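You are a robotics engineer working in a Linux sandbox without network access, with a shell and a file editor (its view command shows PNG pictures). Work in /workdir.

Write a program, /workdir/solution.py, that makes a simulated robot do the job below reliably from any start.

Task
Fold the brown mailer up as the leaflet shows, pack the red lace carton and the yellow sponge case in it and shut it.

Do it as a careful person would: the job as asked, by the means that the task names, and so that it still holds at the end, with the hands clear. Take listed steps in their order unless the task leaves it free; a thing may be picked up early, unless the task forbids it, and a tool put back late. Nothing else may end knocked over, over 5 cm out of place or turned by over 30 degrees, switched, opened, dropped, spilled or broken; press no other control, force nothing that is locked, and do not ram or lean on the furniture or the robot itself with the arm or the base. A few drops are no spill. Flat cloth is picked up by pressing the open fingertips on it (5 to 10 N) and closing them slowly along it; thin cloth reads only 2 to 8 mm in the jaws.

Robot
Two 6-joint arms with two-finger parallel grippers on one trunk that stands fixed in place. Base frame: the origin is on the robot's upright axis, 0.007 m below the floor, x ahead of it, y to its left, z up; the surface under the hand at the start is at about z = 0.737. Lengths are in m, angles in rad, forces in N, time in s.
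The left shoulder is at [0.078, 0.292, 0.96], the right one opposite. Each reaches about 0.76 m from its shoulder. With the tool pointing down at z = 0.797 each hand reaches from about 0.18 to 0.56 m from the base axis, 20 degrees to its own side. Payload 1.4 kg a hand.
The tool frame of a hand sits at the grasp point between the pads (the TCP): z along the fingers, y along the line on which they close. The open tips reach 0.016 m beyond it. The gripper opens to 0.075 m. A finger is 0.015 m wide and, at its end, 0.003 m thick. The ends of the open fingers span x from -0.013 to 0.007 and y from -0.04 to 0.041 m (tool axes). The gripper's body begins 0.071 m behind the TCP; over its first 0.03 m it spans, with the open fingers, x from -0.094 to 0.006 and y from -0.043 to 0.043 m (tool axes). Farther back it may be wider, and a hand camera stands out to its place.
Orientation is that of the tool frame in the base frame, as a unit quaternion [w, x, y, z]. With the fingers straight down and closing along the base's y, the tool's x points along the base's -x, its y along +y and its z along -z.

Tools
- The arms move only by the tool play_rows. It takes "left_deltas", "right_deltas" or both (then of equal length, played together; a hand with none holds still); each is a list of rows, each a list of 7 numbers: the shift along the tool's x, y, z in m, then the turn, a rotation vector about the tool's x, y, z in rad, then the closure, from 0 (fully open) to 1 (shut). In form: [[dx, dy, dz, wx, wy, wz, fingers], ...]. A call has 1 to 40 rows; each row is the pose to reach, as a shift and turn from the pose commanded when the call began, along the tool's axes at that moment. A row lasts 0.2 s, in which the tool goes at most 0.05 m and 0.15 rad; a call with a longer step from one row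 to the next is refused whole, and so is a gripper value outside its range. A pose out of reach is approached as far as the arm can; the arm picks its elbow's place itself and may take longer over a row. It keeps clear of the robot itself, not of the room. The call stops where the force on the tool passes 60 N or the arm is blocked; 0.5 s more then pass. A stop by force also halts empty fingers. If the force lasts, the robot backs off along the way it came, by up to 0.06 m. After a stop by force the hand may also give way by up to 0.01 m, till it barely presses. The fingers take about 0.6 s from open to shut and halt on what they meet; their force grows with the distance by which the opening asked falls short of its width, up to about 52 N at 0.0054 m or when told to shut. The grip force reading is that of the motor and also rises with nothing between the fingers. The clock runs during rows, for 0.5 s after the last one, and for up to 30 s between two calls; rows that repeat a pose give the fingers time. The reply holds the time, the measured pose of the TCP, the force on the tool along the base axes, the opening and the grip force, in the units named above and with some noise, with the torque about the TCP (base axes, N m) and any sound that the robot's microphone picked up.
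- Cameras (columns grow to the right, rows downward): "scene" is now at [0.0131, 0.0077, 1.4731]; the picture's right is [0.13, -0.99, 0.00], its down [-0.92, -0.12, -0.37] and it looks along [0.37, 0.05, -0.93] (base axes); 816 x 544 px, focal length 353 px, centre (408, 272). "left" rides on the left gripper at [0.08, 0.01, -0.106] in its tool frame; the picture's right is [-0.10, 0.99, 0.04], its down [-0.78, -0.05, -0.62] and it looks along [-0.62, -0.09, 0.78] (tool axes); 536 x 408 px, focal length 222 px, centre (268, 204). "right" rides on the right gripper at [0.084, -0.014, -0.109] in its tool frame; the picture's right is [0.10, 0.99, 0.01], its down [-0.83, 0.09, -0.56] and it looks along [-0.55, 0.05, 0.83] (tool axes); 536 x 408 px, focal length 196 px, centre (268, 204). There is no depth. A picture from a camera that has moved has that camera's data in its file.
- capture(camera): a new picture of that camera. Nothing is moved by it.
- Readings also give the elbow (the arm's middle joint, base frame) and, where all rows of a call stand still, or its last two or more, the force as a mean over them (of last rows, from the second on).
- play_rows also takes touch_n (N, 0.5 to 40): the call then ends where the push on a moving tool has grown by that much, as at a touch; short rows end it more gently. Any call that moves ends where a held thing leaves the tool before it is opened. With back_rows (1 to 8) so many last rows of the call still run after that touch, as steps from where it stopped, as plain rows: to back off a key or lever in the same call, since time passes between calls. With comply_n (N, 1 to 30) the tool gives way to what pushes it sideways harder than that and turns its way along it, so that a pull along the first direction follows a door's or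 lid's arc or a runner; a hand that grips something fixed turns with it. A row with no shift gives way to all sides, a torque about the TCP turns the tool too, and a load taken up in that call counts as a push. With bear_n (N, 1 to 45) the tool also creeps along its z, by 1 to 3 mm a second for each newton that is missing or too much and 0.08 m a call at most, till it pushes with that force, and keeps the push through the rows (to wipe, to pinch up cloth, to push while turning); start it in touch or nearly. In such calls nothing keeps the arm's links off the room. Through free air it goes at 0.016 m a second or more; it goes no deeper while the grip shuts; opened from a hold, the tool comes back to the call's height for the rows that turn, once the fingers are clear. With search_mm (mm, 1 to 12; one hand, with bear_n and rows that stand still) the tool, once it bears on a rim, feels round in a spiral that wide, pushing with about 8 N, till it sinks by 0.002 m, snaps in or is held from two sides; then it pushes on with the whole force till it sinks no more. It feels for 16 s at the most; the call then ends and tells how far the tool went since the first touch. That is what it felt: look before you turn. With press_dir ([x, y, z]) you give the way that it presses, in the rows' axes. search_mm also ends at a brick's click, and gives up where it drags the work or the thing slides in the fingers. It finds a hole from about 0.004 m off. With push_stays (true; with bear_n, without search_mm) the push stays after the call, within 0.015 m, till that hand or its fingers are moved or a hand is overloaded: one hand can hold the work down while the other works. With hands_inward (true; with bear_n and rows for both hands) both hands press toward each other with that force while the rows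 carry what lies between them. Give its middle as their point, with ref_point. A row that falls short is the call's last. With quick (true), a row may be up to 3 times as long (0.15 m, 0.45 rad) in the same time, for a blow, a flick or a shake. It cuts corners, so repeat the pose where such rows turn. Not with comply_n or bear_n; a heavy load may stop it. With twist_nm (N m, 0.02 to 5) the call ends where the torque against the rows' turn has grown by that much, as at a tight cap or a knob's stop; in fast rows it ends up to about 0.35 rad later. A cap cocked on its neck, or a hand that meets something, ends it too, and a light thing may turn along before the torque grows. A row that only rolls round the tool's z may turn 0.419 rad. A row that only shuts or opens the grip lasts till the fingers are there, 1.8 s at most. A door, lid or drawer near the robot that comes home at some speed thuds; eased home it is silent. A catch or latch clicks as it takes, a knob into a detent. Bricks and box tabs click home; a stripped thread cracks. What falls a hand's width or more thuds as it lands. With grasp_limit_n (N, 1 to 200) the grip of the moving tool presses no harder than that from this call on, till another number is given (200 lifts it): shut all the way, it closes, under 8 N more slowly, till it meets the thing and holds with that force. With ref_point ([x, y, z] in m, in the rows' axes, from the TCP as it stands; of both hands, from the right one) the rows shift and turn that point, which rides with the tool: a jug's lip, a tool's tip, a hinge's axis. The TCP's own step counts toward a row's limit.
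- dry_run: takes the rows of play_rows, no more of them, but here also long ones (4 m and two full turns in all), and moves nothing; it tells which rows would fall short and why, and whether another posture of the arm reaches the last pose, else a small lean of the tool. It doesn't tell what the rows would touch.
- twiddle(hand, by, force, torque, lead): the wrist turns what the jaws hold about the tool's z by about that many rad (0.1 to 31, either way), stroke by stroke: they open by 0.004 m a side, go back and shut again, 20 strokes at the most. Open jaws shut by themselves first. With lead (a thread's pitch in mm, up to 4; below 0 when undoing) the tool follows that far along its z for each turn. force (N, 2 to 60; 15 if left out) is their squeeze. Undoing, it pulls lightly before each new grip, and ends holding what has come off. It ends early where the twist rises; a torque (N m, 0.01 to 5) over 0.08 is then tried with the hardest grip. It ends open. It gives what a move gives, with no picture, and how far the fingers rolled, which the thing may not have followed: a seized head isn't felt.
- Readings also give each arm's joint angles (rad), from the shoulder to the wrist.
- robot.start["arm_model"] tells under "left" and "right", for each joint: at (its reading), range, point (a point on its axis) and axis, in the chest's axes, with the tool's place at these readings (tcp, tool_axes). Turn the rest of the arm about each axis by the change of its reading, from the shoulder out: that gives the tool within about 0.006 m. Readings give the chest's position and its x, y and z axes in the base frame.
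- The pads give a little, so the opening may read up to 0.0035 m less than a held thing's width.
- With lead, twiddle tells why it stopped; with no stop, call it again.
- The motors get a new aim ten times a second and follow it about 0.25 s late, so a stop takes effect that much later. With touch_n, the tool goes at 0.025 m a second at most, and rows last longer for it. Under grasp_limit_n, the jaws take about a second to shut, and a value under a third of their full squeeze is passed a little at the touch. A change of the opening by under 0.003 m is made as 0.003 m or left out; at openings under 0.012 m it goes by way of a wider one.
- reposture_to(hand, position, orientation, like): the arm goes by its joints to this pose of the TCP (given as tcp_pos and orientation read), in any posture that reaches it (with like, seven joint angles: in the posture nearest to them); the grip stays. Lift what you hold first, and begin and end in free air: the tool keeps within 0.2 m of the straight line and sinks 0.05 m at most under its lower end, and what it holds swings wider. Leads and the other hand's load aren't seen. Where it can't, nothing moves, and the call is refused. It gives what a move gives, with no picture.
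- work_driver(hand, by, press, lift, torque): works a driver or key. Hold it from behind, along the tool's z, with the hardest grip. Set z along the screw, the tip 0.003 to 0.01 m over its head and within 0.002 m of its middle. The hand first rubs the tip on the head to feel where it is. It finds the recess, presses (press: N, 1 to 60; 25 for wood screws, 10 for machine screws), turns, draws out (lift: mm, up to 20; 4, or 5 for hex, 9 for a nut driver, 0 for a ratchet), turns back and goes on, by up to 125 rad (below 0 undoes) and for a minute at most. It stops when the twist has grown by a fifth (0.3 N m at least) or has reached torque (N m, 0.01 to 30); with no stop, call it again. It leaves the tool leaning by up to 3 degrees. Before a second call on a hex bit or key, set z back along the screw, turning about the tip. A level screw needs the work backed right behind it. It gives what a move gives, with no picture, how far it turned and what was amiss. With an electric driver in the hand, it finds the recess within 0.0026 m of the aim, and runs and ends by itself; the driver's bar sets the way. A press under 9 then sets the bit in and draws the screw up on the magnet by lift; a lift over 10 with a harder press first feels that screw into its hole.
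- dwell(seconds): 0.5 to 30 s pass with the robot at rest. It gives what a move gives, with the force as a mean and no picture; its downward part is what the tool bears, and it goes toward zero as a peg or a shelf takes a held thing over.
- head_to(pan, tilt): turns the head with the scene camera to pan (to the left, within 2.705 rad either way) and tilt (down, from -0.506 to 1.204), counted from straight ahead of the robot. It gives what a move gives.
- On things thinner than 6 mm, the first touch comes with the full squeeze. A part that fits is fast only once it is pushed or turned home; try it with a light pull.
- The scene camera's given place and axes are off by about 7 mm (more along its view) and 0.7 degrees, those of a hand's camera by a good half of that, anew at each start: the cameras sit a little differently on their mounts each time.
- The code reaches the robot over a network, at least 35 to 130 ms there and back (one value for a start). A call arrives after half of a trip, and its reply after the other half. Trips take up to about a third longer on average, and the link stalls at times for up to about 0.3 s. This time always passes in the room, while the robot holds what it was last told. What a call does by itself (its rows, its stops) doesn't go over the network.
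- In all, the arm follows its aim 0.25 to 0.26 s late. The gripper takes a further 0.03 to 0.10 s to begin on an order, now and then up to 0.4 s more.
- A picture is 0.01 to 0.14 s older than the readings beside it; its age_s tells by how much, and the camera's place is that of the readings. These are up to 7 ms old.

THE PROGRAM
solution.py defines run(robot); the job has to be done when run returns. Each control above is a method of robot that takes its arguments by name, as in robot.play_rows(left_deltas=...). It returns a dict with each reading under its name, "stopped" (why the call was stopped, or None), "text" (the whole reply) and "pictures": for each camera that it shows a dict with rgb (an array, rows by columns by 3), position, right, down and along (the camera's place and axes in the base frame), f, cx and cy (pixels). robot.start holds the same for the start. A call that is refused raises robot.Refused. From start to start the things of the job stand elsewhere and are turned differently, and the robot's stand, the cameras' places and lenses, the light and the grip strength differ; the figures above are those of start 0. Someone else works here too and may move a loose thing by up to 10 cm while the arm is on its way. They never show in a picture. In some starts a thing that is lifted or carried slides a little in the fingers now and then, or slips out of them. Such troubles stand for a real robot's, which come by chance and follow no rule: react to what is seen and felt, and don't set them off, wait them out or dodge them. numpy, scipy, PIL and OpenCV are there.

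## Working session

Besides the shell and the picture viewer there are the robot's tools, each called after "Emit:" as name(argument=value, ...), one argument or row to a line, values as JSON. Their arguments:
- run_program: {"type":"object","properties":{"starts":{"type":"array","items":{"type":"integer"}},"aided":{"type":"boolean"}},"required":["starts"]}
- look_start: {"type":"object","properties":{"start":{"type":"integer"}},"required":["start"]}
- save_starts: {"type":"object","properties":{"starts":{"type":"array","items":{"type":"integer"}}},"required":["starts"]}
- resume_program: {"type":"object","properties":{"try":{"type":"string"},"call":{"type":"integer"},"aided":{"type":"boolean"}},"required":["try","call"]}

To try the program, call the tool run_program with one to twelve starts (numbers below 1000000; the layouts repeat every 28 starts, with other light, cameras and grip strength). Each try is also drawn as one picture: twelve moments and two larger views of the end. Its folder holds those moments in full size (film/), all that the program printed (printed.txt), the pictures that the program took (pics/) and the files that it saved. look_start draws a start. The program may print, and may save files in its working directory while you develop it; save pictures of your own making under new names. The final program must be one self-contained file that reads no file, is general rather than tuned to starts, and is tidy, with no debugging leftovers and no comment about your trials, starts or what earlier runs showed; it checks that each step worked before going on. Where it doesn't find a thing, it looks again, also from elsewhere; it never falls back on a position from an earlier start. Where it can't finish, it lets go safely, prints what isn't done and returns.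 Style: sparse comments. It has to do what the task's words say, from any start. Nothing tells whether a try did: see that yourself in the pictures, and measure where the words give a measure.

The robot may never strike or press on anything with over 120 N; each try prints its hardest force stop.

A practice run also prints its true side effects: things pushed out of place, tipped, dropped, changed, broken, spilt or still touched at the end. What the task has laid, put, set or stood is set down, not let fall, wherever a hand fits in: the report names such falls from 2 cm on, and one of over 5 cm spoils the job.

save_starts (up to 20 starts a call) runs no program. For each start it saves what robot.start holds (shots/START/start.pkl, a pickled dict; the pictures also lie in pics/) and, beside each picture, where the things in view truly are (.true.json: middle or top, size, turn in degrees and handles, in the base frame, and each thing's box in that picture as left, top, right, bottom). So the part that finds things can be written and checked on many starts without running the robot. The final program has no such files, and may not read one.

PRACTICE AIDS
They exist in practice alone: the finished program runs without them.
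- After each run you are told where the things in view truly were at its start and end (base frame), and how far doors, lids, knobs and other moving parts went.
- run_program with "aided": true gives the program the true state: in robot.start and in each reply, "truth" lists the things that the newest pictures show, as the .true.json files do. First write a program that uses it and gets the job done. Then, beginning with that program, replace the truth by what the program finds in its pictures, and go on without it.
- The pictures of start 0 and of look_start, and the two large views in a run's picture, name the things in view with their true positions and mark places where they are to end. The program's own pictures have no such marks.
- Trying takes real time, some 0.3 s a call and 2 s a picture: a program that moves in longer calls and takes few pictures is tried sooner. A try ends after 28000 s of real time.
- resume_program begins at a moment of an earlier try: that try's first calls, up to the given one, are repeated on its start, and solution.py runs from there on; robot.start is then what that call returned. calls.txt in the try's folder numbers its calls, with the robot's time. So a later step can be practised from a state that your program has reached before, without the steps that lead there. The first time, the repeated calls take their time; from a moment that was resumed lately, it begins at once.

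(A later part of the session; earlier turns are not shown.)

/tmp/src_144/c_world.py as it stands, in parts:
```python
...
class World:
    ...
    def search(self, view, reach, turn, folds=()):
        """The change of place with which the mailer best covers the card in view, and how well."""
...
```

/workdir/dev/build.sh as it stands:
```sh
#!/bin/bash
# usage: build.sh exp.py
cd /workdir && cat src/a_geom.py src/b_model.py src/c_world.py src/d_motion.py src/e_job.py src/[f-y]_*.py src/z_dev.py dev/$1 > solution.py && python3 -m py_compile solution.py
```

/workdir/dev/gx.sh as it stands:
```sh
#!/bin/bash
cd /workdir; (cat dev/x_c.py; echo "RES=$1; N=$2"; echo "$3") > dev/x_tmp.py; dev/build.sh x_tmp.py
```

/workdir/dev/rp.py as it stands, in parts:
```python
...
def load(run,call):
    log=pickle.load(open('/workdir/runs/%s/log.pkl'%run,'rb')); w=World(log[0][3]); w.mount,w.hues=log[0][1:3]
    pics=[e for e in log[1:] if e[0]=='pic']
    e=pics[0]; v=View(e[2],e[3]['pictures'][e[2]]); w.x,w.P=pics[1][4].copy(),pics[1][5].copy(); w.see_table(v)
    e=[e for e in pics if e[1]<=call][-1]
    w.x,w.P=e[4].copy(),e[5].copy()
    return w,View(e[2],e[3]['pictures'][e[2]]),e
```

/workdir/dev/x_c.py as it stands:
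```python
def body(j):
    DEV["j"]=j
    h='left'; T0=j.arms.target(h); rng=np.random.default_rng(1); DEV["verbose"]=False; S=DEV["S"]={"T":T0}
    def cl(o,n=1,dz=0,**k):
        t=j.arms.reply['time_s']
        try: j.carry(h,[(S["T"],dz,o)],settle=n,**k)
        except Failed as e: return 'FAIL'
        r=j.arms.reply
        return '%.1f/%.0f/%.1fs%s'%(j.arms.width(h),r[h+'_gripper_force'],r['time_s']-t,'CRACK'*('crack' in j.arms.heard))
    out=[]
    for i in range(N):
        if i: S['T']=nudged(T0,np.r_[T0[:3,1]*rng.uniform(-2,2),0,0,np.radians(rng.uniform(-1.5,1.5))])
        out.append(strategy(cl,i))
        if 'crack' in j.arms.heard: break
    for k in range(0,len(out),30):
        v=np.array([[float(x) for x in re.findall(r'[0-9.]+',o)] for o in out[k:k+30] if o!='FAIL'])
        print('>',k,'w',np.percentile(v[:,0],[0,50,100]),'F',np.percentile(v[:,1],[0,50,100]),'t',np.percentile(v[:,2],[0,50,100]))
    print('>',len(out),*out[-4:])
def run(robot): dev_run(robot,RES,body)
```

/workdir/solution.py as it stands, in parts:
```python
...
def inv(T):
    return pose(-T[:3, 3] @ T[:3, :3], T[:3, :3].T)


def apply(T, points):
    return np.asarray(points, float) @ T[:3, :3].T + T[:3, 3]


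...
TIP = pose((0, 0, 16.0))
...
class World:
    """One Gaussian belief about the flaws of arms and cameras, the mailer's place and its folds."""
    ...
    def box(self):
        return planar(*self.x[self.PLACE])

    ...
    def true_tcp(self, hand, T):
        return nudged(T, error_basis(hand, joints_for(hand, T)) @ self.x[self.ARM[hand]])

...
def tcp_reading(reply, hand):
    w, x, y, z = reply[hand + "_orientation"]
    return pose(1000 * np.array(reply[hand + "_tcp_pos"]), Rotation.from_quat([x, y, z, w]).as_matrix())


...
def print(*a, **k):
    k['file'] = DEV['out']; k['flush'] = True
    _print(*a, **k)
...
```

Emit:
run_program(
  starts=[311,312],
  aided=true,
)

```text
start 311: the program ran to its end; ended at 658 s after 353 calls; force stops 0; side effects: lace carton broken; picture: runs/145_start311/film.png
truly, at the start (base frame, m): brown mailer middle [0.34, -0.049, 0.731], turned -82.0 degrees; red lace carton middle [0.35, 0.299, 0.739], turned -67.0 degrees; brown mailer inside top [0.344, -0.049, 0.733], turned -82.0 degrees; yellow sponge case middle [0.362, -0.417, 0.739], turned -63.0 degrees; brown mailer right outer wall middle [0.36, -0.188, 0.731], turned to 0.0 degrees (shut 90.0, open 0.0); brown mailer right wall top middle [0.365, -0.222, 0.731], turned to 0.0 degrees (shut 90.0, open 0.0); brown mailer right inner wall middle [0.37, -0.256, 0.731], turned to 0.0 degrees (shut 90.0, open 0.0); brown mailer right front ear middle [0.264, -0.197, 0.731], turned to -0.0 degrees (shut 90.0, open 0.0); brown mailer right back ear middle [0.455, -0.168, 0.731], turned to 0.0 degrees (shut 90.0, open 0.0); brown mailer left front ear middle [0.224, 0.07, 0.731], turned to -0.0 degrees (shut 90.0, open 0.0); brown mailer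 left outer wall middle [0.319, 0.089, 0.731], turned to 0.0 degrees (shut 90.0, open 0.0); brown mailer left wall top middle [0.314, 0.124, 0.731], turned to 0.0 degrees (shut 90.0, open 0.0); brown mailer front wall middle [0.243, -0.064, 0.731], turned to 0.0 degrees (shut 90.0, open 0.0); brown mailer left inner wall middle [0.309, 0.158, 0.731], turned to 0.0 degrees (shut 90.0, open 0.0); brown mailer back wall middle [0.437, -0.035, 0.731], turned to -0.0 degrees (shut 90.0, open 0.0); brown mailer left back ear middle [0.416, 0.098, 0.731], turned to 0.0 degrees (shut 90.0, open 0.0)
truly, at the end (base frame, m): brown mailer middle [0.392, -0.03, 0.731], turned -86.0 degrees; red lace carton middle [0.34, 0.294, 0.739], turned -66.0 degrees; brown mailer inside top [0.396, -0.029, 0.733], turned -86.0 degrees; yellow sponge case middle [0.362, -0.417, 0.739], turned -63.0 degrees; brown mailer left lid wing middle [0.453, 0.095, 0.861], turned to 0.0 degrees (shut 90.0, open 0.0); brown mailer left wall top middle [0.385, 0.075, 0.794], turned to 89.1 degrees (shut 90.0, open 0.0); brown mailer right wall top middle [0.398, -0.135, 0.794], turned to 90.2 degrees (shut 90.0, open 0.0); brown mailer right lid wing middle [0.468, -0.146, 0.861], turned to 0.3 degrees (shut 90.0, open 0.0); brown mailer left outer wall middle [0.385, 0.079, 0.763], turned to 89.6 degrees (shut 90.0, open 0.0); brown mailer right outer wall middle [0.399, -0.138, 0.763], turned to 89.6 degrees (shut 90.0, open 0.0); brown mailer left inner wall middle [0.385, 0.072, 0.763], turned to 90.2 degrees (shut 90.0, open 0.0); brown mailer right inner wall middle [0.398, -0.131, 0.763], turned to 89.1 degrees (shut 90.0, open 0.0); brown mailer left back ear middle [0.422, 0.078, 0.762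], turned to 89.6 degrees (shut 90.0, open 0.0); brown mailer lid middle [0.461, -0.025, 0.859], turned to -0.1 degrees (shut 90.0, open 0.0); brown mailer front wall middle [0.325, -0.034, 0.763], turned to 88.8 degrees (shut 90.0, open 0.0); brown mailer back wall middle [0.459, -0.025, 0.763], turned to 88.8 degrees (shut 90.0, open 0.0)
truly, parts that move: brown mailer right outer wall turns from 90 (shut) to 0 (open) degrees: 0 at the start, 0 to 90.4 on the way, 89.6 at the end; brown mailer right wall top turns from 90 (shut) to 0 (open) degrees: 0 at the start, 0 to 99.1 on the way, 90.2 at the end; brown mailer right inner wall turns from 90 (shut) to 0 (open) degrees: 0 at the start, 0 to 110.2 on the way, 89.1 at the end; brown mailer right front ear turns from 90 (shut) to 0 (open) degrees: -0 at the start, -27.9 to 147.3 on the way, 89.6 at the end; brown mailer right back ear turns from 90 (shut) to 0 (open) degrees: 0 at the start, 0 to 147.2 on the way, 89.6 at the end; brown mailer left front ear turns from 90 (shut) to 0 (open) degrees: -0 at the start, -27.9 to 148.3 on the way, 89.6 at the end; brown mailer left outer wall turns from 90 (shut) to 0 (open) degrees: 0 at the start, -0.2 to 90.3 on the way, 89.6 at the end; brown mailer left wall top turns from 90 (shut) to 0 (open) degrees: 0 at the start, 0 to 97.6 on the way, 89.1 at the end

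start 312: the program ran to its end; ended at 529 s after 253 calls; force stops 0; side effects: none; picture: runs/145_start312/film.png
truly, at the start (base frame, m): brown mailer middle [0.458, -0.063, 0.737], turned -123.0 degrees; red lace carton middle [0.506, 0.242, 0.744], turned 134.0 degrees; brown mailer inside top [0.461, -0.065, 0.738], turned -123.0 degrees; yellow sponge case middle [0.483, -0.385, 0.744], turned 100.0 degrees; brown mailer right inner wall middle [0.344, -0.239, 0.737], turned to 0.0 degrees (shut 90.0, open 0.0); brown mailer right wall top middle [0.362, -0.21, 0.737], turned to 0.0 degrees (shut 90.0, open 0.0); brown mailer left front ear middle [0.45, 0.103, 0.737], turned to -0.0 degrees (shut 90.0, open 0.0); brown mailer right outer wall middle [0.381, -0.18, 0.737], turned to 0.0 degrees (shut 90.0, open 0.0)
truly, at the end (base frame, m): brown mailer middle [0.422, -0.074, 0.737], turned -100.0 degrees; red lace carton middle [0.437, -0.038, 0.747], turned 171.0 degrees; brown mailer inside top [0.426, -0.075, 0.738], turned -100.0 degrees; yellow sponge case middle [0.431, -0.12, 0.747], turned -10.0 degrees; brown mailer right lid wing middle [0.47, -0.205, 0.867], turned to 0.0 degrees (shut 90.0, open 0.0); brown mailer right wall top middle [0.404, -0.178, 0.8], turned to 91.0 degrees (shut 90.0, open 0.0); brown mailer right front ear middle [0.368, -0.172, 0.768], turned to 89.6 degrees (shut 90.0, open 0.0); brown mailer right outer wall middle [0.403, -0.181, 0.769], turned to 89.6 degrees (shut 90.0, open 0.0); brown mailer right inner wall middle [0.405, -0.174, 0.769], turned to 88.4 degrees (shut 90.0, open 0.0); brown mailer right back ear middle [0.44, -0.184, 0.768], turned to 89.6 degrees (shut 90.0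, open 0.0); brown mailer tuck flap middle [0.493, -0.086, 0.958], turned to -0.0 degrees (shut 90.0, open 0.0); brown mailer lid middle [0.49, -0.086, 0.865], turned to -1.2 degrees (shut 90.0, open 0.0); brown mailer front wall middle [0.356, -0.063, 0.768], turned to 89.3 degrees (shut 90.0, open 0.0); brown mailer left wall top middle [0.439, 0.03, 0.8], turned to 90.3 degrees (shut 90.0, open 0.0); brown mailer back wall middle [0.488, -0.085, 0.769], turned to 89.3 degrees (shut 90.0, open 0.0); brown mailer left outer wall middle [0.44, 0.033, 0.769], turned to 89.6 degrees (shut 90.0, open 0.0)
truly, parts that move: brown mailer right inner wall turns from 90 (shut) to 0 (open) degrees: 0 at the start, -0.1 to 100.1 on the way, 88.4 at the end; brown mailer right wall top turns from 90 (shut) to 0 (open) degrees: 0 at the start, -0.1 to 99.3 on the way, 91 at the end; brown mailer left front ear turns from 90 (shut) to 0 (open) degrees: -0 at the start, -46.3 to 146.9 on the way, 89.6 at the end; brown mailer right outer wall turns from 90 (shut) to 0 (open) degrees: 0 at the start, 0 to 90.4 on the way, 89.6 at the end; brown mailer right back ear turns from 90 (shut) to 0 (open) degrees: 0 at the start, 0 to 143.9 on the way, 89.6 at the end; brown mailer right front ear turns from 90 (shut) to 0 (open) degrees: -0 at the start, -46.3 to 149.4 on the way, 89.6 at the end; brown mailer right lid wing turns from 90 (shut) to 0 (open) degrees: 0 at the start, 0 to 0 on the way, 0 at the end; brown mailer back wall turns from 90 (shut) to 0 (open) degrees: -0 at the start, -0.2 to 89.3 on the way, 89.3 at the end
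```

```bash
cd /workdir && cat > dev/gl.py <<'E'
import sys,pickle,re
sys.path.insert(0,'/workdir')
import numpy as np
from solution import *
import builtins; print=builtins.print
d,h,item,a,b=sys.argv[1:6]
log=pickle.load(open('/workdir/runs/%s/log.pkl'%d,'rb')); w=World(log[0][3])
for e in log:
    if e[0]!='play' or not int(a)<=e[1]<=int(b): continue
    r=e[2]; c=[x for x in r.get('truth',[]) if item in x['name']]
    w.x=e[5]; T=w.true_tcp(h,tcp_reading(r,h))@TIP
    s='#%d op%.1f w%.1f g%.1f z%.1f'%(e[1],e[4][h],1000*r[h+'_width'],r[h+'_gripper_force'],T[2,3]-w.box[2,3])
    if c: s+=' off%s tilt%s %s'%(apply(inv(T),1000*np.array(c[0]['centre'])).round(0),c[0].get('tilt'),c[0]['size'] if e[1]<int(a)+3 else '')
    print(s,*re.findall('heard:.*',r['text']),str(r['stopped'] or '')[:50])
E
grep '^==' runs/145_start311/log.txt | tail -2; grep '^==' runs/145_start312/log.txt | tail -2; n=$(grep '^== 10' runs/145_start311/log.txt | awk '{print $NF}'); python3 dev/gl.py 145_start311 left 'lace carton' $((n+4)) $((n+40)); echo; n=$(grep '^== 10' runs/145_start312/log.txt | awk '{print $NF}');  python3 dev/gl.py 145_start312 left 'lace carton' $((n+6)) $((n+20)); n=$(grep '^== 11' runs/145_start312/log.txt | awk '{print $NF}');  python3 dev/gl.py 145_start312 right 'sponge case' $((n+4)) $((n+46))
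```

```text
== 9 lock the other side wall after call 147
== 10 pack the carton after call 171
== 10 pack the carton after call 187
== 11 pack the case after call 211
#175 op75.0 w74.8 g0.1 z157.5 off[ 40.  -0. 145.] tilt0 [0.11, 0.046, 0.018] 
#176 op75.0 w74.8 g0.1 z86.6 off[39. -3. 69.] tilt0 [0.11, 0.046, 0.018] 
#178 op75.0 w74.8 g0.1 z30.6 off[13. -3. 20.] tilt0  
#179 op75.0 w74.8 g0.2 z6.8 off[ 0. -3. -1.] tilt0  
#180 op56.0 w55.8 g0.1 z6.9 off[ 0. -3. -1.] tilt0  
#181 op45.5 w45.9 g0.0 z7.0 off[ 0. -5. -1.] tilt0  heard: crack 
#182 op56.0 w55.9 g0.1 z7.0 off[ 0. -5. -1.] tilt0  
#183 op45.1 w44.9 g0.1 z7.0 off[ 0. -5. -1.] tilt0  
#184 op56.0 w55.9 g0.1 z7.0 off[ 0. -5. -1.] tilt0  
#185 op44.7 w44.9 g0.2 z7.0 off[ 0. -5. -1.] tilt0  
#186 op56.0 w55.9 g0.0 z7.0 off[ 0. -5. -1.] tilt0  
#187 op44.3 w43.9 g0.1 z7.0 off[ 0. -5. -1.] tilt0  
#188 op56.0 w55.9 g0.0 z7.0 off[ 0. -5. -1.] tilt0  
#189 op43.9 w43.9 g0.0 z7.0 off[ 0. -5. -1.] tilt0  
#190 op56.0 w55.9 g0.1 z7.0 off[ 0. -5. -1.] tilt0  
#191 op43.5 w43.9 g0.0 z7.0 off[ 0. -5. -1.] tilt0  
#192 op56.0 w55.9 g0.0 z7.0 off[ 0. -5. -1.] tilt0  
#193 op43.1 w42.9 g0.1 z7.0 off[ 0. -5. -1.] tilt0  
#194 op56.0 w55.9 g0.0 z7.0 off[ 0. -5. -1.] tilt0  
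#195 op42.7 w42.9 g0.1 z7.0 off[ 0. -5. -1.] tilt0  
#196 op75.0 w74.9 g0.0 z47.7 off[20. -5. 35.] tilt0  
#197 op0.0 w0.0 g46.2 z108.1 off[ 63. 113.  87.] tilt0  
#198 op0.0 w0.0 g45.7 z229.6 off[-80. -23. 251.] tilt0  
#201 op75.0 w75.0 g0.1 z160.5 off[ 40.  -1. 148.] tilt0  
#202 op75.0 w75.0 g0.0 z86.9 off[40. -4. 69.] tilt0  
#204 op75.0 w75.0 g0.0 z29.6 off[12. -3. 19.] tilt0  
#205 op75.0 w75.0 g0.0 z7.5 off[ 1. -3. -0.] tilt0  
#206 op56.0 w56.0 g0.1 z7.6 off[ 0. -3. -0.] tilt0  
#207 op45.5 w46.0 g0.1 z7.2 off[ 0. -4. -0.] tilt0  
#208 op56.0 w56.0 g0.0 z7.2 off[ 0. -4. -0.] tilt0  
#209 op45.1 w45.0 g0.1 z7.2 off[ 0. -4. -0.] tilt0  
#210 op56.0 w56.0 g0.0 z7.2 off[ 0. -4. -0.] tilt0  
#211 op44.7 w45.0 g0.0 z7.2 off[ 0. -4. -0.] tilt0  

#194 op75.0 w74.5 g0.0 z28.1 off[ 6. -6. 15.] tilt0 [0.11, 0.046, 0.018] 
#195 op75.0 w74.5 g0.2 z6.8 off[-5. -8. -4.] tilt0 [0.11, 0.046, 0.018] 
#196 op56.0 w56.6 g0.2 z6.2 off[-5. -7. -4.] tilt0  
#197 op45.5 w45.9 g1.9 z6.5 off[-6. -9. -5.] tilt0  
#198 op45.5 w45.9 g2.1 z18.9 off[-4. -8. -4.] tilt0  
#199 op45.5 w45.9 g1.7 z22.3 off[ 1. -5. -6.] tilt0  
#200 op45.5 w45.9 g1.8 z80.6 off[ 0. -4. -6.] tilt1  
#201 op45.5 w45.9 g1.8 z82.5 off[ 2. -3. -6.] tilt1  
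#202 op45.5 w45.9 g2.1 z53.7 off[ 3. -4. -6.] tilt1  
#203 op45.5 w45.9 g1.2 z15.6 off[ 2. -3. -5.] tilt1  
#204 op45.5 w45.9 g1.7 z13.0 off[ 3. -4. -7.] tilt1  
#205 op45.5 w45.9 g1.7 z9.3 off[ 1. -4. -8.] tilt0  
#206 op59.5 w59.9 g0.1 z8.9 off[ 2. -2. -9.] tilt0  
#207 op59.5 w59.9 g0.1 z95.9 off[30. -4. 75.] tilt0  
#215 op75.0 w74.9 g0.2 z156.3 off[ 40.  -1. 138.] tilt0 [0.096, 0.048, 0.018] 
#216 op75.0 w74.9 g0.1 z87.9 off[14.  6. 74.] tilt0 [0.096, 0.048, 0.018] 
#218 op75.0 w74.9 g0.2 z30.8 off[ 1. 11. 18.] tilt0  
#219 op75.0 w74.9 g0.0 z8.8 off[-2.  7. -3.] tilt0  
#220 op58.0 w57.8 g0.0 z8.8 off[-2.  7. -3.] tilt0  
#221 op46.3 w47.5 g8.5 z8.7 off[-3.  9. -4.] tilt0  
#222 op46.3 w47.5 g8.3 z20.7 off[-2. 10. -4.] tilt0  
#223 op46.3 w47.5 g8.6 z25.3 off[ 5. -6. -4.] tilt0  
#224 op46.3 w47.5 g8.9 z8.4 off[ 4. -5. -6.] tilt0  
#225 op60.3 w60.5 g0.1 z7.2 off[ 4. -3. -6.] tilt0  
#226 op60.3 w60.5 g0.1 z98.8 off[ 7. -2. 86.] tilt0  
#227 op0.0 w0.0 g36.7 z110.7 off[ 67. -33.  84.] tilt0  
#228 op0.0 w0.0 g36.6 z229.2 off[-105.    7.  253.] tilt0  
#231 op75.0 w75.0 g0.1 z158.3 off[ 39.   1. 140.] tilt0  
#232 op75.0 w75.0 g0.0 z87.4 off[42.  2. 62.] tilt0  
#234 op75.0 w75.0 g0.0 z29.6 off[16.  0. 11.] tilt0  
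#235 op75.0 w75.0 g0.1 z8.0 off[ 5. -0. -8.] tilt0  
#236 op58.0 w58.0 g0.1 z8.2 off[ 5. -1. -8.] tilt0  
#237 op46.3 w47.5 g8.2 z8.2 off[ 4. -6. -9.] tilt0  
#238 op46.3 w47.5 g7.8 z23.0 off[ 5. -5. -8.] tilt0  
#239 op46.3 w47.5 g8.4 z24.9 off[ 4. -5. -8.] tilt0  
#240 op46.3 w47.5 g8.1 z84.9 off[ 2. -6. -7.] tilt0  
#241 op46.3 w47.5 g8.1 z85.0 off[ 3. -5. -6.] tilt0  
#242 op46.3 w47.5 g8.5 z56.8 off[ 4. -4. -7.] tilt0  
#243 op46.3 w47.5 g8.0 z18.5 off[ 4. -6. -7.] tilt0  
#244 op46.3 w47.5 g8.2 z16.2 off[ 4. -6. -7.] tilt0  
#245 op46.3 w47.5 g8.1 z11.7 off[ 4. -6. -7.] tilt0  
#246 op60.3 w60.5 g0.1 z11.1 off[ 5. -7. -8.] tilt0  
#247 op60.3 w60.5 g0.1 z98.4 off[33. -6. 77.] tilt0  
#248 op0.0 w0.0 g41.7 z109.8 off[ 11. 167.  94.] tilt0  
#249 op0.0 w0.0 g42.4 z229.1 off[-165.  204.  262.] tilt0  
#252 op0.0 w0.0 g41.1 z201.5 off[-133.  275.  187.] tilt0  
```

```bash
cd /workdir && python3 - <<'E'
import glob,pickle,re
for d in sorted(glob.glob('/workdir/runs/1[0-3]*_start*')):
    k=int(d.split('/')[-1][:3])
    if not 105<k<136: continue
    try: t=open(d+'/log.txt').read(); log=pickle.load(open(d+'/log.pkl','rb'))
    except Exception: continue
    if not re.search(r'^>',t,re.M): continue
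    pl=[e for e in log if e[0]=='play']
    print(d.split('/')[-1], 'CRACK' if 'crack' in t else 'ok', pl[-1][1], ' '.join('%.1f>%.1f/%.0f/%.1fs'%(e[4]['left'],1000*e[2]['left_width'],e[2]['left_gripper_force'],e[2]['time_s']-p[2]['time_s']) for p,e in zip(pl[-6:-1],pl[-5:])))
E
```

```text
106_start152 CRACK 282 45.5>45.7/1/1.0s 56.0>55.8/0/1.1s 45.1>45.7/4/1.2s 56.0>55.8/0/1.0s 45.5>45.7/0/1.5s
107_start152 CRACK 238 38.0>41.5/24/1.6s 56.0>56.4/0/1.0s 38.0>41.5/24/1.7s 56.0>55.4/0/1.0s 0.0>32.6/45/2.1s
108_start152 CRACK 505 49.0>49.0/0/1.0s 44.0>45.2/7/1.8s 49.0>49.3/0/1.1s 44.0>43.7/0/1.8s 44.0>43.7/0/1.0s
109_start0 ok 466 53.0>53.0/0/1.3s 43.5>43.1/1/1.8s 75.0>75.0/0/1.3s 53.0>53.0/0/1.2s 43.5>44.0/0/1.8s
110_start0 ok 311 51.0>50.8/0/1.2s 45.0>44.9/0/1.2s 51.0>50.8/0/1.3s 44.0>43.8/0/1.2s 60.0>59.8/0/1.3s
111_start20 CRACK 186 53.0>52.9/0/1.0s 44.5>44.6/9/2.2s 53.0>52.7/0/1.0s 44.5>44.5/0/1.4s 44.5>44.5/0/1.6s
112_start20 CRACK 236 48.3>49.3/0/0.8s 45.2>45.5/1/1.0s 55.0>55.4/0/1.3s 48.3>48.4/0/0.8s 45.2>45.5/0/1.3s
113_start20 CRACK 184 52.0>52.0/0/1.4s 43.5>44.5/11/2.1s 52.0>51.5/0/1.0s 43.5>37.4/21/1.5s 43.5>43.6/0/1.0s
114_start0 CRACK 232 41.5>41.8/0/1.7s 56.0>55.9/0/1.0s 41.5>41.8/0/1.7s 60.0>59.8/0/1.0s 60.0>59.8/0/1.0s
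115_start0 CRACK 241 47.5>47.3/0/1.0s 43.5>44.7/8/1.1s 43.5>43.1/0/3.6s 43.5>43.1/0/1.3s 60.0>60.3/0/1.0s
116_start155 ok 370 56.0>56.0/0/1.1s 0.0>45.0/50/1.6s 56.0>56.0/0/1.6s 0.0>45.0/49/1.5s 60.0>59.8/0/1.6s
117_start20 ok 348 45.5>45.7/1/5.7s 62.0>61.7/0/1.0s 56.0>55.8/0/1.2s 45.5>45.9/1/5.8s 60.0>59.9/0/1.2s
118_start0 ok 334 45.5>45.8/0/1.3s 62.0>61.8/0/1.0s 56.0>55.9/0/1.2s 45.5>45.8/0/1.3s 60.0>59.8/0/1.2s
119_start155 ok 355 45.5>45.9/2/1.2s 62.0>61.9/0/1.0s 56.0>55.8/0/1.1s 45.5>44.6/44/1.4s 60.0>59.5/0/1.1s
120_start152 CRACK 236 45.5>45.1/10/1.8s 56.0>55.9/0/1.1s 45.5>45.1/10/1.8s 56.0>55.9/0/1.0s 45.1>45.6/0/2.4s
121_start20 CRACK 189 0.0>45.0/6/2.6s 56.0>56.0/0/1.4s 0.0>42.7/6/3.1s 56.0>55.6/0/1.7s 0.0>41.8/6/2.5s
122_start155 ok 407 0.0>45.8/6/2.4s 56.0>55.7/0/1.5s 0.0>45.8/6/2.6s 66.0>65.8/0/1.6s 60.0>59.8/0/0.9s
123_start155 ok 553 45.5>48.5/30/1.2s 60.0>60.5/0/0.9s 56.0>56.5/0/1.0s 45.5>48.8/27/1.1s 60.0>59.8/0/1.2s
127_start155 ok 470 56.0>56.2/0/1.1s 45.5>47.0/13/1.0s 56.0>56.2/0/1.2s 45.5>47.0/14/1.1s 60.0>60.2/0/1.2s
128_start20 CRACK 182 75.0>75.1/0/3.5s 75.0>75.1/0/1.5s 56.0>56.0/0/1.5s 44.0>44.1/0/1.3s 44.0>44.1/0/1.0s
129_start285 CRACK 187 75.0>75.0/0/1.5s 75.0>75.0/0/2.2s 56.0>56.0/0/1.4s 44.0>43.7/0/1.4s 44.0>43.7/0/1.0s
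130_start285 ok 304 0.0>42.6/6/3.0s 56.0>55.5/0/1.4s 0.0>42.9/2/2.7s 56.0>55.9/0/1.5s 0.0>42.4/6/2.6s
131_start155 ok 252 56.0>55.8/0/1.1s 0.0>45.4/51/2.8s 56.0>56.3/0/1.6s 0.0>45.4/50/2.5s 70.0>69.6/0/1.4s
132_start285 ok 401 0.0>42.4/6/2.7s 56.0>56.2/0/1.6s 52.0>50.3/0/1.3s 0.0>42.4/5/2.5s 60.0>60.4/0/1.6s
133_start285 CRACK 475 56.0>56.0/0/1.0s 45.7>46.2/1/5.9s 56.0>56.0/0/1.0s 45.7>45.6/0/2.0s 60.0>59.7/0/1.2s
134_start152 CRACK 581 56.0>55.9/0/1.0s 45.7>45.1/9/1.4s 56.0>55.9/0/1.1s 45.7>45.9/0/3.2s 60.0>59.8/0/1.3s
```

```bash
cd /workdir && python3 - <<'E'
import glob,pickle,re,numpy as np
for k in (106,108,109,112,117,118,119,120,123,127,133,134):
    d=glob.glob('/workdir/runs/%d_start*'%k)[0]
    t=open(d+'/log.txt').read(); log=pickle.load(open(d+'/log.pkl','rb'))
    pl=[e for e in log if e[0]=='play']
    rows=[(p[4]['left'],e[4]['left'],1000*e[2]['left_width'],e[2]['left_gripper_force'],e[2]['time_s']-p[2]['time_s'],np.linalg.norm(e[3]['left'][:3,3]-p[3]['left'][:3,3]),'crack' in e[2]['text']) for p,e in zip(pl,pl[1:]) if e[1]>170 and 43<e[4]['left']<46.5 and p[4]['left']>e[4]['left']+1]
    a=np.array(rows); md=np.median(a[:,4])
    print(k,len(a),'from',set(a[:,0].round()),'to',sorted(set(a[:,1].round(1)))[:4],'move %.1f'%np.median(a[:,5]),'dur',np.percentile(a[:,4],[0,50,90,100]).round(1),'F',np.percentile(a[:,3],[50,90,100]).round(),'| odd:',' '.join('%.1f/%.0f/%.1fs%s'%(r[2],r[3],r[4],'!'*int(r[6])) for r in a if r[4]>md+0.29 or r[6] or r[3]>np.median(a[:,3])+12)[:200])
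E
```

```text
106 41 from {np.float64(56.0)} to [np.float64(45.1), np.float64(45.5)] move 0.0 dur [1.  1.2 1.7 5.9] F [2. 4. 5.] | odd: 46.1/0/5.9s 45.9/2/1.7s 45.7/1/5.9s 46.1/2/5.9s 45.9/2/5.9s 45.7/0/1.5s!
108 152 from {np.float64(49.0), np.float64(52.0)} to [np.float64(43.5), np.float64(44.0)] move 0.0 dur [1.6 1.8 2.  2.1] F [10. 11. 12.] | odd: 44.9/12/2.1s 45.1/10/2.1s 44.9/11/2.1s 44.9/12/2.1s 44.9/11/2.1s 44.9/12/2.1s 44.9/11/2.1s 44.9/11/2.1s 44.9/12/2.1s 44.9/12/2.1s 45.1/10/2.1s 44.9/11/2.1s 45.1/10/2.1s 43.7/0/1.8s!
109 118 from {np.float64(53.0)} to [np.float64(43.5)] move 0.0 dur [1.6 1.8 1.9 2.2] F [0. 2. 4.] | odd: 43.6/0/2.1s 44.0/0/2.2s 43.8/0/2.1s
112 25 from {np.float64(48.0)} to [np.float64(45.2)] move 0.0 dur [0.8 1.3 1.3 1.4] F [0. 2. 6.] | odd: 45.5/0/1.3s!
117 56 from {np.float64(56.0), np.float64(58.0)} to [np.float64(45.5), np.float64(46.3)] move 0.0 dur [1.  1.8 5.8 5.9] F [ 3.  9. 10.] | odd: 46.6/8/2.1s 47.0/8/2.1s 45.7/1/5.8s 45.9/1/5.7s 45.7/1/5.8s 45.9/1/5.9s 45.7/1/5.8s 45.9/1/5.8s 46.1/0/5.8s 45.7/1/5.7s 45.9/1/5.8s
118 55 from {np.float64(56.0), np.float64(58.0)} to [np.float64(45.5), np.float64(46.3)] move 0.0 dur [1.  1.8 2.  2.2] F [0. 2. 4.] | odd: 47.5/0/2.1s 45.1/3/2.2s 47.3/0/2.1s 44.9/1/2.1s
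119 56 from {np.float64(56.0), np.float64(58.0)} to [np.float64(45.5), np.float64(46.3)] move 0.0 dur [1.  1.8 2.1 5.8] F [ 5. 44. 46.] | odd: 47.7/7/2.3s 47.4/7/2.2s 44.6/44/1.8s 45.0/46/2.1s 46.6/5/2.3s 45.0/46/1.4s 51.8/0/2.2s 45.0/46/1.5s 46.1/1/5.8s 46.1/1/5.8s 45.0/46/1.6s 44.5/43/1.3s 44.6/44/1.4s
120 18 from {np.float64(56.0)} to [np.float64(45.1), np.float64(45.5)] move 0.0 dur [1.8 1.8 2.2 2.4] F [ 9. 10. 10.] | odd: 45.1/10/2.3s 45.6/0/2.4s!
123 120 from {np.float64(48.0), np.float64(49.0), np.float64(50.0), np.float64(56.0)} to [np.float64(45.1), np.float64(45.5)] move 0.0 dur [0.9 1.  1.5 2. ] F [13. 31. 47.] | odd: 44.5/44/0.9s 44.8/45/1.0s 46.4/6/1.5s 46.4/10/1.5s 46.6/6/1.6s 45.4/47/1.4s 46.1/5/1.5s 45.0/46/1.1s 45.0/47/1.1s 45.0/46/1.1s 45.0/46/1.0s 45.0/46/1.0s 46.6/9/1.5s 44.8/46/1.0s 46.6/10/1.8s 46.7/13/1
127 140 from {np.float64(56.0), np.float64(70.0)} to [np.float64(44.3), np.float64(44.6), np.float64(44.9), np.float64(45.1)] move 0.0 dur [0.7 1.2 1.9 5.4] F [ 7. 13. 46.] | odd: 44.6/44/1.6s 45.1/46/1.3s 45.0/46/1.1s 45.1/46/1.2s 44.8/45/1.6s 44.8/46/1.1s 45.8/7/1.9s 45.8/6/1.9s 45.8/7/1.8s 45.8/6/1.7s 45.8/7/1.7s 45.8/6/1.7s 45.8/6/1.7s 45.8/7/1.7s 45.8/6/1.6s 45.4/10/1.9s 4
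133 145 from {np.float64(56.0)} to [np.float64(45.7), np.float64(45.9), np.float64(46.1)] move 0.0 dur [1.  1.2 1.3 5.9] F [0. 0. 3.] | odd: 46.4/0/1.5s 46.4/0/5.8s 46.4/0/1.6s 46.4/0/1.5s 46.2/0/5.8s 46.2/1/5.9s 46.4/0/5.8s 46.4/0/5.8s 46.2/0/5.8s 46.0/1/5.9s 46.2/1/5.9s 45.6/0/2.0s!
134 190 from {np.float64(56.0)} to [np.float64(45.7), np.float64(45.9), np.float64(46.1)] move 0.0 dur [1.  1.2 1.7 5.9] F [ 0.  1. 10.] | odd: 46.4/0/5.8s 46.2/0/5.8s 46.2/0/1.5s 46.2/1/5.8s 46.2/0/1.5s 46.2/0/1.5s 46.2/0/1.5s 46.1/0/5.9s 46.1/0/5.8s 45.7/3/1.5s 46.1/0/5.8s 46.1/1/5.9s 45.1/9/1.5s 46.1/0/5.9s 46.1/0/5.8s 45.1/10/1.5s 46.1/1/
```

```bash
cd /workdir && python3 - <<'E'
import glob,pickle,re,numpy as np,collections
for k in (119,123,127):
    d=glob.glob('/workdir/runs/%d_start*'%k)[0]
    t=open(d+'/log.txt').read()
    print(k); print('\n'.join(l[:330] for l in t.splitlines() if l.startswith('>'))[:3300])
E
```

```text
119
> 58 46.3 {'grasp_limit_n': 6} 4 47.0/5 47.4/0 46.9/8 46.9/0 48.0/5 48.0/0 47.8/0 47.8/0 47.7/7 46.6/0 47.4/7 47.4/0 48.2/4 47.0/0
> 56 45.5 {'grasp_limit_n': 6} 4 48.2/7 44.6/44 47.5/8 45.0/46 47.8/8 45.9/2 47.8/5 46.6/6 50.6/5 50.6/3 51.5/5 47.4/7 50.9/4 46.7/8
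> 56 45.5 {'grasp_limit_n': 6} 0 48.3/5 46.6/6 46.6/5 46.2/8 46.2/6 46.4/6 45.0/46 46.2/6 45.1/46 46.1/3 45.0/46 45.4/11 45.9/2 45.4/12
> 56 45.5 {'grasp_limit_n': 200} 0 45.9/2 46.1/1 46.1/0 45.8/4 46.1/1 46.1/1 45.4/12 45.9/2 44.8/46 45.4/12 45.9/3 44.5/43 45.9/2 44.6/44
> 0 w [59.5 59.5 59.5] F [0. 0. 0.] t [1.1 1.1 1.1]
> 1 59.5/0/1.1s
123
> 48.7 45.5 0 4.5/44 6.1/3 6.1/5 6.1/4 6.1/5 4.8/46L 6.4/6 6.7/7 6.4/10 7.0/8 6.6/6 5.4/47L 6.2/4 6.1/4 6.1/5 5.0/46L 5.0/46L 5.0/45L 5.0/46L 5.0/46L 6.6/9 6.9/7 6.6/13 6.6/11
> 48.7 45.5 1 6.6/5 6.1/2 5.3/12 5.9/3 4.8/46L 6.6/10 6.7/13 6.7/13 6.9/13 7.0/13 6.7/9 6.9/13 6.9/12 6.6/7 6.7/12 6.6/10 6.6/10 6.6/11 6.6/10 6.6/11 5.1/47L 6.4/5 6.6/5 5.1/47L
> 48.3 45.1 1 6.1/6 6.6/8 6.2/12 6.6/13 6.7/10 6.6/10 6.4/9 6.2/13 6.4/14 6.7/13 6.7/14 6.9/13 6.7/19 7.0/19 7.0/19 7.0/19 7.0/18 7.0/20 7.0/19 7.2/20 6.9/16 6.7/17 7.2/14 6.6/16
> 49.5 45.5 1 7.4/12 7.2/10 7.2/10 6.9/8 6.9/13 6.9/13 6.6/10 5.4/48L 6.9/7 6.9/13 6.6/7 6.7/13 6.7/12 7.4/14 7.0/14 7.0/16 7.4/14 7.7/14 7.2/14 7.2/13 7.0/14 7.4/14 7.4/14 7.4/14
> 56 45.5 1 7.2/9 7.0/14 7.2/14 7.0/9 6.6/10 6.2/10 7.0/8 7.0/9 7.2/18 7.4/16 7.4/14 7.0/13 7.4/13 7.7/19 7.5/18 7.4/18 7.7/19 7.7/22 7.8/19 7.7/18 8.0/22 8.0/22 8.5/30 8.8/27
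> 0 w [59.8 59.8 59.8] F [0. 0. 0.] t [1.2 1.2 1.2]
> 1 59.8/0/1.2s
127
> 45.5 4.6/44 5.1/45L 6.1/4 6.1/5 6.1/5 6.1/5 6.1/5 5.0/47L 5.1/46L 6.6/7
> 45.9 6.7/6 6.7/6 6.7/4 6.7/5 6.7/5 6.7/5 6.7/6 6.7/5 6.7/5 6.6/5
> 45.7 6.6/5 6.6/5 6.6/5 6.6/5 6.6/4 6.2/3 6.2/5 5.9/4 4.8/45L 5.4/12
> 45.3 4.8/46L 5.9/5 5.9/5 5.9/5 5.9/5 5.9/5 5.9/6 5.9/6 5.9/5 5.8/5
> 45.1 5.8/5 5.8/6 5.8/5 5.8/5 5.8/5 5.8/6 5.8/5 5.8/5 5.8/5 5.8/5
> 44.9 5.8/4 5.8/5 5.8/5 5.8/6 5.8/6 5.8/5 5.8/5 5.8/5 5.8/6 5.8/5
> 44.6 5.8/7 5.8/6 5.8/7 5.8/6 5.8/7 5.8/7 5.8/6 5.8/6 5.8/7 5.8/6
> 44.3 5.4/10 5.3/13 5.4/11 5.4/10 5.3/13 5.4/10 5.4/11 5.1/19 5.6/7 5.4/10
> n0 5.9/2 5.4/11 5.9/3 5.4/12 5.9/3 5.4/12 5.9/3 5.4/12 5.9/2 5.4/12
> moving 5.9/2 5.4/12 5.9/3 5.4/11 5.9/2 5.4/11 6.1/3 5.0/45 4.6/45L 5.0/46L
> ramp 5.1/46L 6.6/8 6.7/8 6.2/9 6.9/8 6.4/9 6.7/7 6.6/12 6.4/5 6.7/7
> fine 6.6/10w 6.9/11w 7.0/9w 6.9/10w 6.7/9w 6.9/10w 6.9/7w 6.9/9w 6.7/13w 6.9/12w
> from70 6.7/13 6.7/12 6.7/12 6.9/12 6.9/12 6.9/12 6.9/12 7.0/12 6.9/11 6.9/12
> 45.5 6.9/12 6.9/13 7.0/13 7.0/13 7.0/13 7.0/14 7.2/10 7.0/14 7.0/13 7.0/14
> 0 w [60.2 60.2 60.2] F [0. 0. 0.] t [1.2 1.2 1.2]
> 1 60.2/0/1.2s
```

```bash
cd /workdir && python3 - <<'E'
import glob,pickle,re,numpy as np,collections
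for k in (107,108,111,113,114,115,121,130,132):
    d=glob.glob('/workdir/runs/%d_start*'%k)[0]
    t=open(d+'/log.txt').read()
    print(d[-12:]); print('\n'.join(l[:260] for l in t.splitlines() if l.startswith('>'))[:900])
E
```

```text
107_start152
> 19 44:45.2/7/1.6s 44:45.2/7/1.6s 44:45.2/7/1.6s 43:45.1/9/1.6s 43:44.9/10/1.7s 43:44.9/10/1.8s 42:44.5/19/1.7s 42:44.5/18/1.6s 42:44.4/18/1.6s 41:43.9/22/1.6s 41:44.0/19/1.6s 41:44.0/20/1.6s 40:42.7/24/1.6s 40:42.7/19/1.4s 40:42.7/20/1.7s 38:41.5/26/1.6s 38:
108_start152
> 0 w [44.9 45.1 45.1] F [ 9. 10. 12.] t [1.6 1.8 2.1]
> 30 w [44.9 45.1 45.1] F [ 9. 10. 12.] t [1.6 1.7 2.1]
> 60 w [44.9 44.9 45.1] F [ 9. 10. 12.] t [1.6 1.8 2.1]
> 90 w [44.9 45.1 45.1] F [ 9. 10. 12.] t [1.6 1.8 2.1]
> 120 w [44.9 44.9 45.1] F [ 9. 10. 12.] t [1.6 1.8 2.1]
> 150 w [43.7 44.5 45.2] F [0.  3.5 7. ] t [1.8 2.3 2.8]
> 152 44.9/11/2.0s 44.9/10/1.8s 45.2/7/1.8s 43.7/0/2.8sCRACK
/111_start20
> 0 w [44.5 44.6 45. ] F [0. 6. 9.] t [1.8 2.2 3. ]
> 3 45.0/6/1.8s 44.6/9/2.2s 44.5/0/3.0sCRACK
/113_start20
> 0 w [43.6 44.  44.5] F [ 0.   5.5 11. ] t [2.1 2.3 2.5]
> 2 44.5/11/2.1s 43.6/0/2.5sCRACK
s/114_start0
> tilt 9.999999845434935
> dz -3 6.2 1.4
> dz -6 3.2 0.9
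> dz -9 0.8 4.4
> dz -12 0.1 10.7
> deep 0.9 44 42.9/4/2.7s 44.0/0/1.7s 44.0/0/1.6s 44.0/0/1.7s 44.0/0/1.7s
> deep end 1.1 41.5 42.0/4/1.6s 40.7/5/3.1sCRACK 41.8/0/6.3sCRACK 41.8/2/1.6sCRACK 41.8/0/1.4sCRACK
> end 7.4 41.5 41.8/0/6.2sCRACK 41.8/0/6.2sCRACK 42.0/0/6.3sCRACK 42.0/0/1.7sCRACK 42.0/0/1.6sCRACK
> shallow 13.9 41.5 39.8/5/1.9sCRACK 41.8/0/1.6sCRACK 41.8/0/1.7sCRACK 41.8/0/1.6sCRACK 41.8/0/1.6sCRACK
> normal 8.3 41.5 41.8/0/1.7sCRACK 41.8/0/1.6sCRACK 41.8/0/1.7sCRACK 41.8/0/1.7sCRACK 41.8/0/1.7sCRACK
> 0 w [59.8 59.8 59.8] F [0. 0. 0.] t [1. 1. 1.]
> 1 59.8/0/1.0sCRACK
s/115_start0
> 45.5 F26 47.1/6/1.1s>46.0/1/1.3s F28 47.3/7/1.1s>46.0/0/1.2s F26 47.3/8/1.2s>46.0/0/1.3s
> 45 F27 46.6/8/1.1s>44.7/0/1.3sCRACK F27 46.6/7/1.0sCRACK>45.3/0/1.2sCRACK F27 46.9/8/1.4sCRACK>45.3/0/1.2sCRACK
> 44.5 F28 45.8/8/1.1sCRACK>44.2/0/1.2sCRACK F25 45.8/8/1.0sCRACK>44.2/0/1.2sCRACK F27 45.8/8/1.1sCRACK>44.2/0/1.3sCRACK
> 44 F27 45.8/8/1.1sCRACK>44.2/0/1.2sCRACK F27 45.8/8/1.1sCRACK>44.2/0/1.2sCRACK F26 45.8/8/1.3sCRACK>44.2/0/1.3sCRACK
> 43.5 F27 44.7/8/1.0sCRACK>43.1/0/1.2sCRACK F27 44.7/8/1.0sCRACK>43.1/0/1.2sCRACK F26 44.7/8/1.1sCRACK>43.1/0/1.3sCRACK
> 0 w [60.3 60.3 60.3] F [0. 0. 0.] t [1. 1. 1.]
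> 1 60.3/0/1.0sCRACK
/121_start20
> 0 w [41.8 45.  45. ] F [6. 6. 6.] t [2.5 2.6 3.1]
> 5 45.0/6/2.6s 45.0/6/2.6s 42.7/6/3.1s 41.8/6/2.5sCRACK
130_start285
> 0 w [42.6 43.3 46. ] F [2. 5. 7.] t [2.4 2.7 3. ]
> 30 w [42.4 42.6 43.3] F [2. 6. 7.] t [2.6 2.8 3. ]
> 60 42.6/7/2.9s 42.6/6/3.0s 42.9/2/2.7s 42.4/6/2.6s
132_start285
> 46.3 45.8>45.8/2 46.0>46.0/1 46.5>44.6/6 46.7>44.3/4 46.4>43.9/6 46.9>44.3/2 44.5>43.9/6 45.8>43.9/6 46.9>44.3/2 44.5>43.5/7 46.5>43.5/6 46.5>43.9/2
> 46.8 47.1>43.1/6 46.2>43.5/3 46.7>42.9/6 46.9>42.9/7 46.9>42.8/6 46.9>42.8/6 46.7>42.8/6 46.7>42.6/6 46.5>42.6/6 46.5>42.6/6 45.4>42.9/2 46.9>42.6/7
> 47.5 47.5>42.6/6 45.4>42.9/2 46.9>42.6/6 47.7>42.6/5 46.7>42.6/6 47.5>42.6/6 46.5>42.9/3 47.1>42.6/6 47.7>42.6/5 46.5>42.9/2 46.9>42.6/7 47.5>42.6/5
> 48.5 46.5>42.6/6 47.5>42.6/6 46.5>42.6/6 46.5>42.8/4 48.6>42.9/1 46.9>42.4/6 46.4>42.4/6 47.3>42.6/6 46.5>42.4/6 47.3>42.6/5 47.5>42.6/6 47.5>42.6/5
> 50 50.5>42.6/5 49.6>42.4/6 49.4>42.4/6 50.3>42.4/6 50.3>42.6/5 50.7>42.6/5 50.5>42.6/6 50.5>42.6/5 50.5>42.6/6 49.6>42.4/6 50.3>42.4/5 50.3>42.6/5
> 52 50.5>42.6/5 50.5>42.6/6 50.5>42.6/6 52.4>42.8/2 52.8>42.4/6 50.3>42.4/6 50.3>42.4/6 50.3>42.4/6 50.3>42.4/6 52.4>42.4/6 52.4>42.4/6 50.3>42.4/
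```

```bash
cd /workdir && python3 - <<'E'
import sys,pickle,re,glob
sys.path.insert(0,'/workdir')
import numpy as np
from solution import *
import builtins; print=builtins.print
for k in (107,116,119,123,127,131,117,121,130,133):
    d=glob.glob('/workdir/runs/%d_start*'%k)[0]
    log=pickle.load(open(d+'/log.pkl','rb')); w=World(log[0][3]); h='left'
    es=[e for e in log if e[0]=='play' and e[1]>170 and 0.04<e[2]['left_width']<0.047 and e[2]['left_gripper_force']>1]
    e=es[len(es)//3]; r=e[2]
    w.x=e[5]; T=w.true_tcp(h,tcp_reading(r,h))@TIP
    c=[x for x in r.get('truth',[]) if 'lace carton' in x['name']]
    print(d[-12:],e[1],'z %.1f'%(T[2,3]-w.box[2,3]),'zaxis',T[:3,2].round(2),[(apply(inv(T),1000*np.array(x['centre'])).round(0),x['size'],x['yaw'],x.get('tilt')) for x in c], 'shut',max(e[2]['left_gripper_force'] for e in log if e[0]=='play'))
for k in (116,131,122):
    d=glob.glob('/workdir/runs/%d_start*'%k)[0]
    t=open(d+'/log.txt').read()
    print(d[-12:]); print('\n'.join(l[:260] for l in t.splitlines() if l.startswith('>'))[:1500])
E
```

```text
107_start152 214 z 7.9 zaxis [ 0.1 -0.5 -0.9] [] shut 52.7
116_start155 245 z 8.2 zaxis [ 0.1 -0.5 -0.9] [] shut 50.5
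119_start155 284 z 8.8 zaxis [ 0.1 -0.5 -0.9] [(array([-2.,  7., -1.]), [0.11, 0.046, 0.018], 98.0, 0)] shut 50.5
123_start155 257 z 8.2 zaxis [ 0.1 -0.5 -0.9] [(array([-1.,  7., -2.]), [0.11, 0.046, 0.018], 96.0, 0)] shut 50.5
127_start155 270 z 8.6 zaxis [ 0.1 -0.5 -0.9] [(array([-1.,  7., -2.]), [0.11, 0.046, 0.018], 99.0, 0)] shut 50.5
131_start155 207 z 7.5 zaxis [ 0.1 -0.5 -0.9] [(array([-9.,  7.,  1.]), [0.11, 0.046, 0.018], 101.0, 0)] shut 50.7
/117_start20 230 z 8.7 zaxis [ 0.   0.5 -0.9] [(array([ 7., -5., -5.]), [0.11, 0.046, 0.018], -91.0, 0)] shut 59.6
/121_start20 183 z 9.5 zaxis [ 0.   0.5 -0.9] [(array([ 8., -5., -4.]), [0.11, 0.046, 0.018], -95.0, 0)] shut 59.6
130_start285 226 z 7.9 zaxis [ 0.2  0.5 -0.9] [(array([10.,  7., -8.]), [0.11, 0.046, 0.018], 66.0, 0)] shut 57.4
133_start285 328 z 7.9 zaxis [ 0.2  0.5 -0.9] [(array([ 9.,  7., -8.]), [0.11, 0.046, 0.018], 66.0, 0)] shut 57.4
116_start155
> 56 45.5 {} 0 44.6/44/1.5 44.8/45/2.1 44.8/45/2.0 45.0/46/1.0 45.0/46/0.9 45.0/46/1.3 45.0/46/2.1 45.0/46/2.1 45.0/46/2.1 45.0/47/2.1 45.0/46/2.1 45.1/46/2.3
> 56 45.5 {} 2.5 46.6/7/1.2 46.6/12/1.1 46.6/14/1.8 46.7/13/1.2 46.9/13/1.4 46.4/6/1.8 47.2/14/1.2 47.0/14/1.2 47.2/15/1.2 47.0/14/1.2 47.5/17/1.3 47.2/17/1.2
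> 56 45.1 {} 2.5 46.9/14/1.4 45.9/5/1.2 45.8/4/1.1 45.8/6/1.2 46.2/8/1.2 46.4/14/1.4 46.6/14/1.4 46.7/17/1.1 46.9/14/1.2 47.2/19/1.2 46.7/17/1.3 48.2/24/1.1
> 75 44.3 {} 2.5 47.8/29/2.0 47.2/23/1.8 47.8/28/1.9 46.4/18/1.9 46.6/18/1.8 46.7/21/1.8 46.4/19/1.9 46.7/22/1.8 46.2/15/1.8 46.1/17/1.9 46.1/13/1.9 46.1/17/1.8
> 48.3 45.2 {} 0 46.1/5/0.8 46.1/5/1.2 46.1/4/1.3 46.1/5/0.8 46.1/5/0.7 46.1/5/1.2 46.1/6/1.3 46.1/6/1.3 46.1/5/0.8 46.1/5/1.2 46.1/5/1.3 46.1/5/1.3
> 53 44.5 {'grasp_limit_n': 3} 2 45.8/6/2.3 45.8/6/2.1 45.8/6/2.0 45.6/6/1.7 45.8/7/2.2 45.8/7/2.0 45.8/6/1.9 45.8/6/1.9 45.8/6/2.1 45.6/6/2.0 46.1/2/1.8 45.8/6/1.9
> 56 43 {'grasp_limit_n': 200} 2 45.4/19/1.2 45.1/18/1.8 45.1/19/1.0 45.1/18/1.1 45.1/18/1.1 45.1/18/1.2 45.1/18/1.2 45.1/21/1.2 45.1/19/0.9 45.4/23/1.3 45.1/18/1.4 45.1/18/1.4
> 56 41 {} 0 45.3/31/1.7 45.1/30/1.8
> 56 39 {} 0 45.0/48/1.4 45.0/48/1.7
> 56 0 {} 0 45.0/50/1.6 45.0/49/1.5
> 0 w [59.8 59.8 59.8] F [0. 0. 0.] t [1.6 1.6 1.6]
> 1 59.8/0/1.6s
131_start155
> 0 45.1/19/2.1s 45.0/39/2.1s 44.8/50/2.6s 45.0/50/2.7s
> 8 45.1/22/2.1s 45.3/48/2.4s 45.3/50/2.6s 45.1/49/2.6s
> -8 45.1/19/2.2s 44.5/42/2.2s 44.5/49/2.6s 44.5/48/2.6s
> 20 45.1/19/2.4s 44.5/42/2.1s 44.5/48/2.6s 44.5/48/2.6s
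> -20 45.1/19/2.0s 44.6/38/2.1s 44.5/48/2.5s 44.5/49/2.6s
> 40 45.0/14/2.1s 44.5/39/2.1s 44.5/48/2.6s 44.5/49/2.6s
> -40 45.1/18/2.4s 44.8/43/2.2s 45.4/51/2.8s 45.4/50/2.5s
> [{'name': 'red lace carton', 'centre': [0.369, 0.286, 0.748], 'size': [0.11, 0.046, 0.018], 'yaw': 97.0, 'tilt': 0, 'foot_top_z': [0.739, 0.757]}]
> 0 w [69.6 69.6 69.6] F [0. 0. 0.] t [1.4 1.4 1.4]
> 1 69.6/0/1.4s
122_start155
> slant 30.00010932909363 -0.5000016525073039
> 0 0 0 30 44.6/44 44.8/46L 44.8/45 44.8/46 45.0/45L 45.0/46L | 46.1/7 46.1/7 46.1/6 46.1/6 |
> 4 0 0 30 45.1/10 45.9/3 45.1/11 45.9/3 45.1/10 45.9/3 | 45.4/8 45.4/6 45.6/6 45.4/6 |
> -3 0 0 30 46.1/3 45.4/11 45.9/3 44.5/45 45.9/2 44.5/44 | 45.8/5 45.8/6 45.8/6 45.8/6 |
> -5 15 0 15 46.1/2 45.4/12 45.9/2 44.5/45 45.9/2 44.5/44 | 45.8/6 45.8/6 45.8/6 45.8/7 |
> -6 30 0 0 46.1/1 45.4/12 45.9/2 44.6/44 45.9/2 45.4/13 | 45.8/6 45.8/5 45.8/6 45.8/6 |
> 0 30 0 0 46.1/1 46.1/1 45.4/11 45.9/3 44.5/42 45.9/2 | 45.6/6 45.8/5 45.8/6 45.6/6 |
> 0 -15 0 45 45.9/2 44.5/44 45.9/2 45.4/12 45.9/2 44.5/44 | 45.8/6 45.8/5 45.8/6 45.8/6 |
> 0 0 4 30 45.4/48L 46.2/4 46.2/4 46.2/5 46.2/5 46.1/6 | 46.1/6 46.1/6 46.1/6 46.1/6 |
> 0 0 -4 30 45.1/47L 46.2/5 46.2/6 46.2/5 46.2/5 46.2/5 | 46.1/6 46.1/6 46.1/7 46.1/7 |
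> 0 0 0 30 45.8/3 46.1/0 45.4/12 45.9/2 45.4/12 45.9/3 | 45.8/6 45.8/5 45.8/6 45.8/6 |
> 0 w [59.8 59.8 59.8] F [0. 0. 0.] t [0.9 0.9 0.9]
> 1 59.8/0/0.9s
```

```bash
cd /workdir && dev/gx.sh "('145_start311',180)" 1 "
def strategy(cl,i):
    print('>',cl(42.5),cl(42.5,5),cl(42.5,1,15),cl(42.5,10,15),cl(42.5,1,0),cl(56))
    return cl(60)
"
```

```text
(no output)
```

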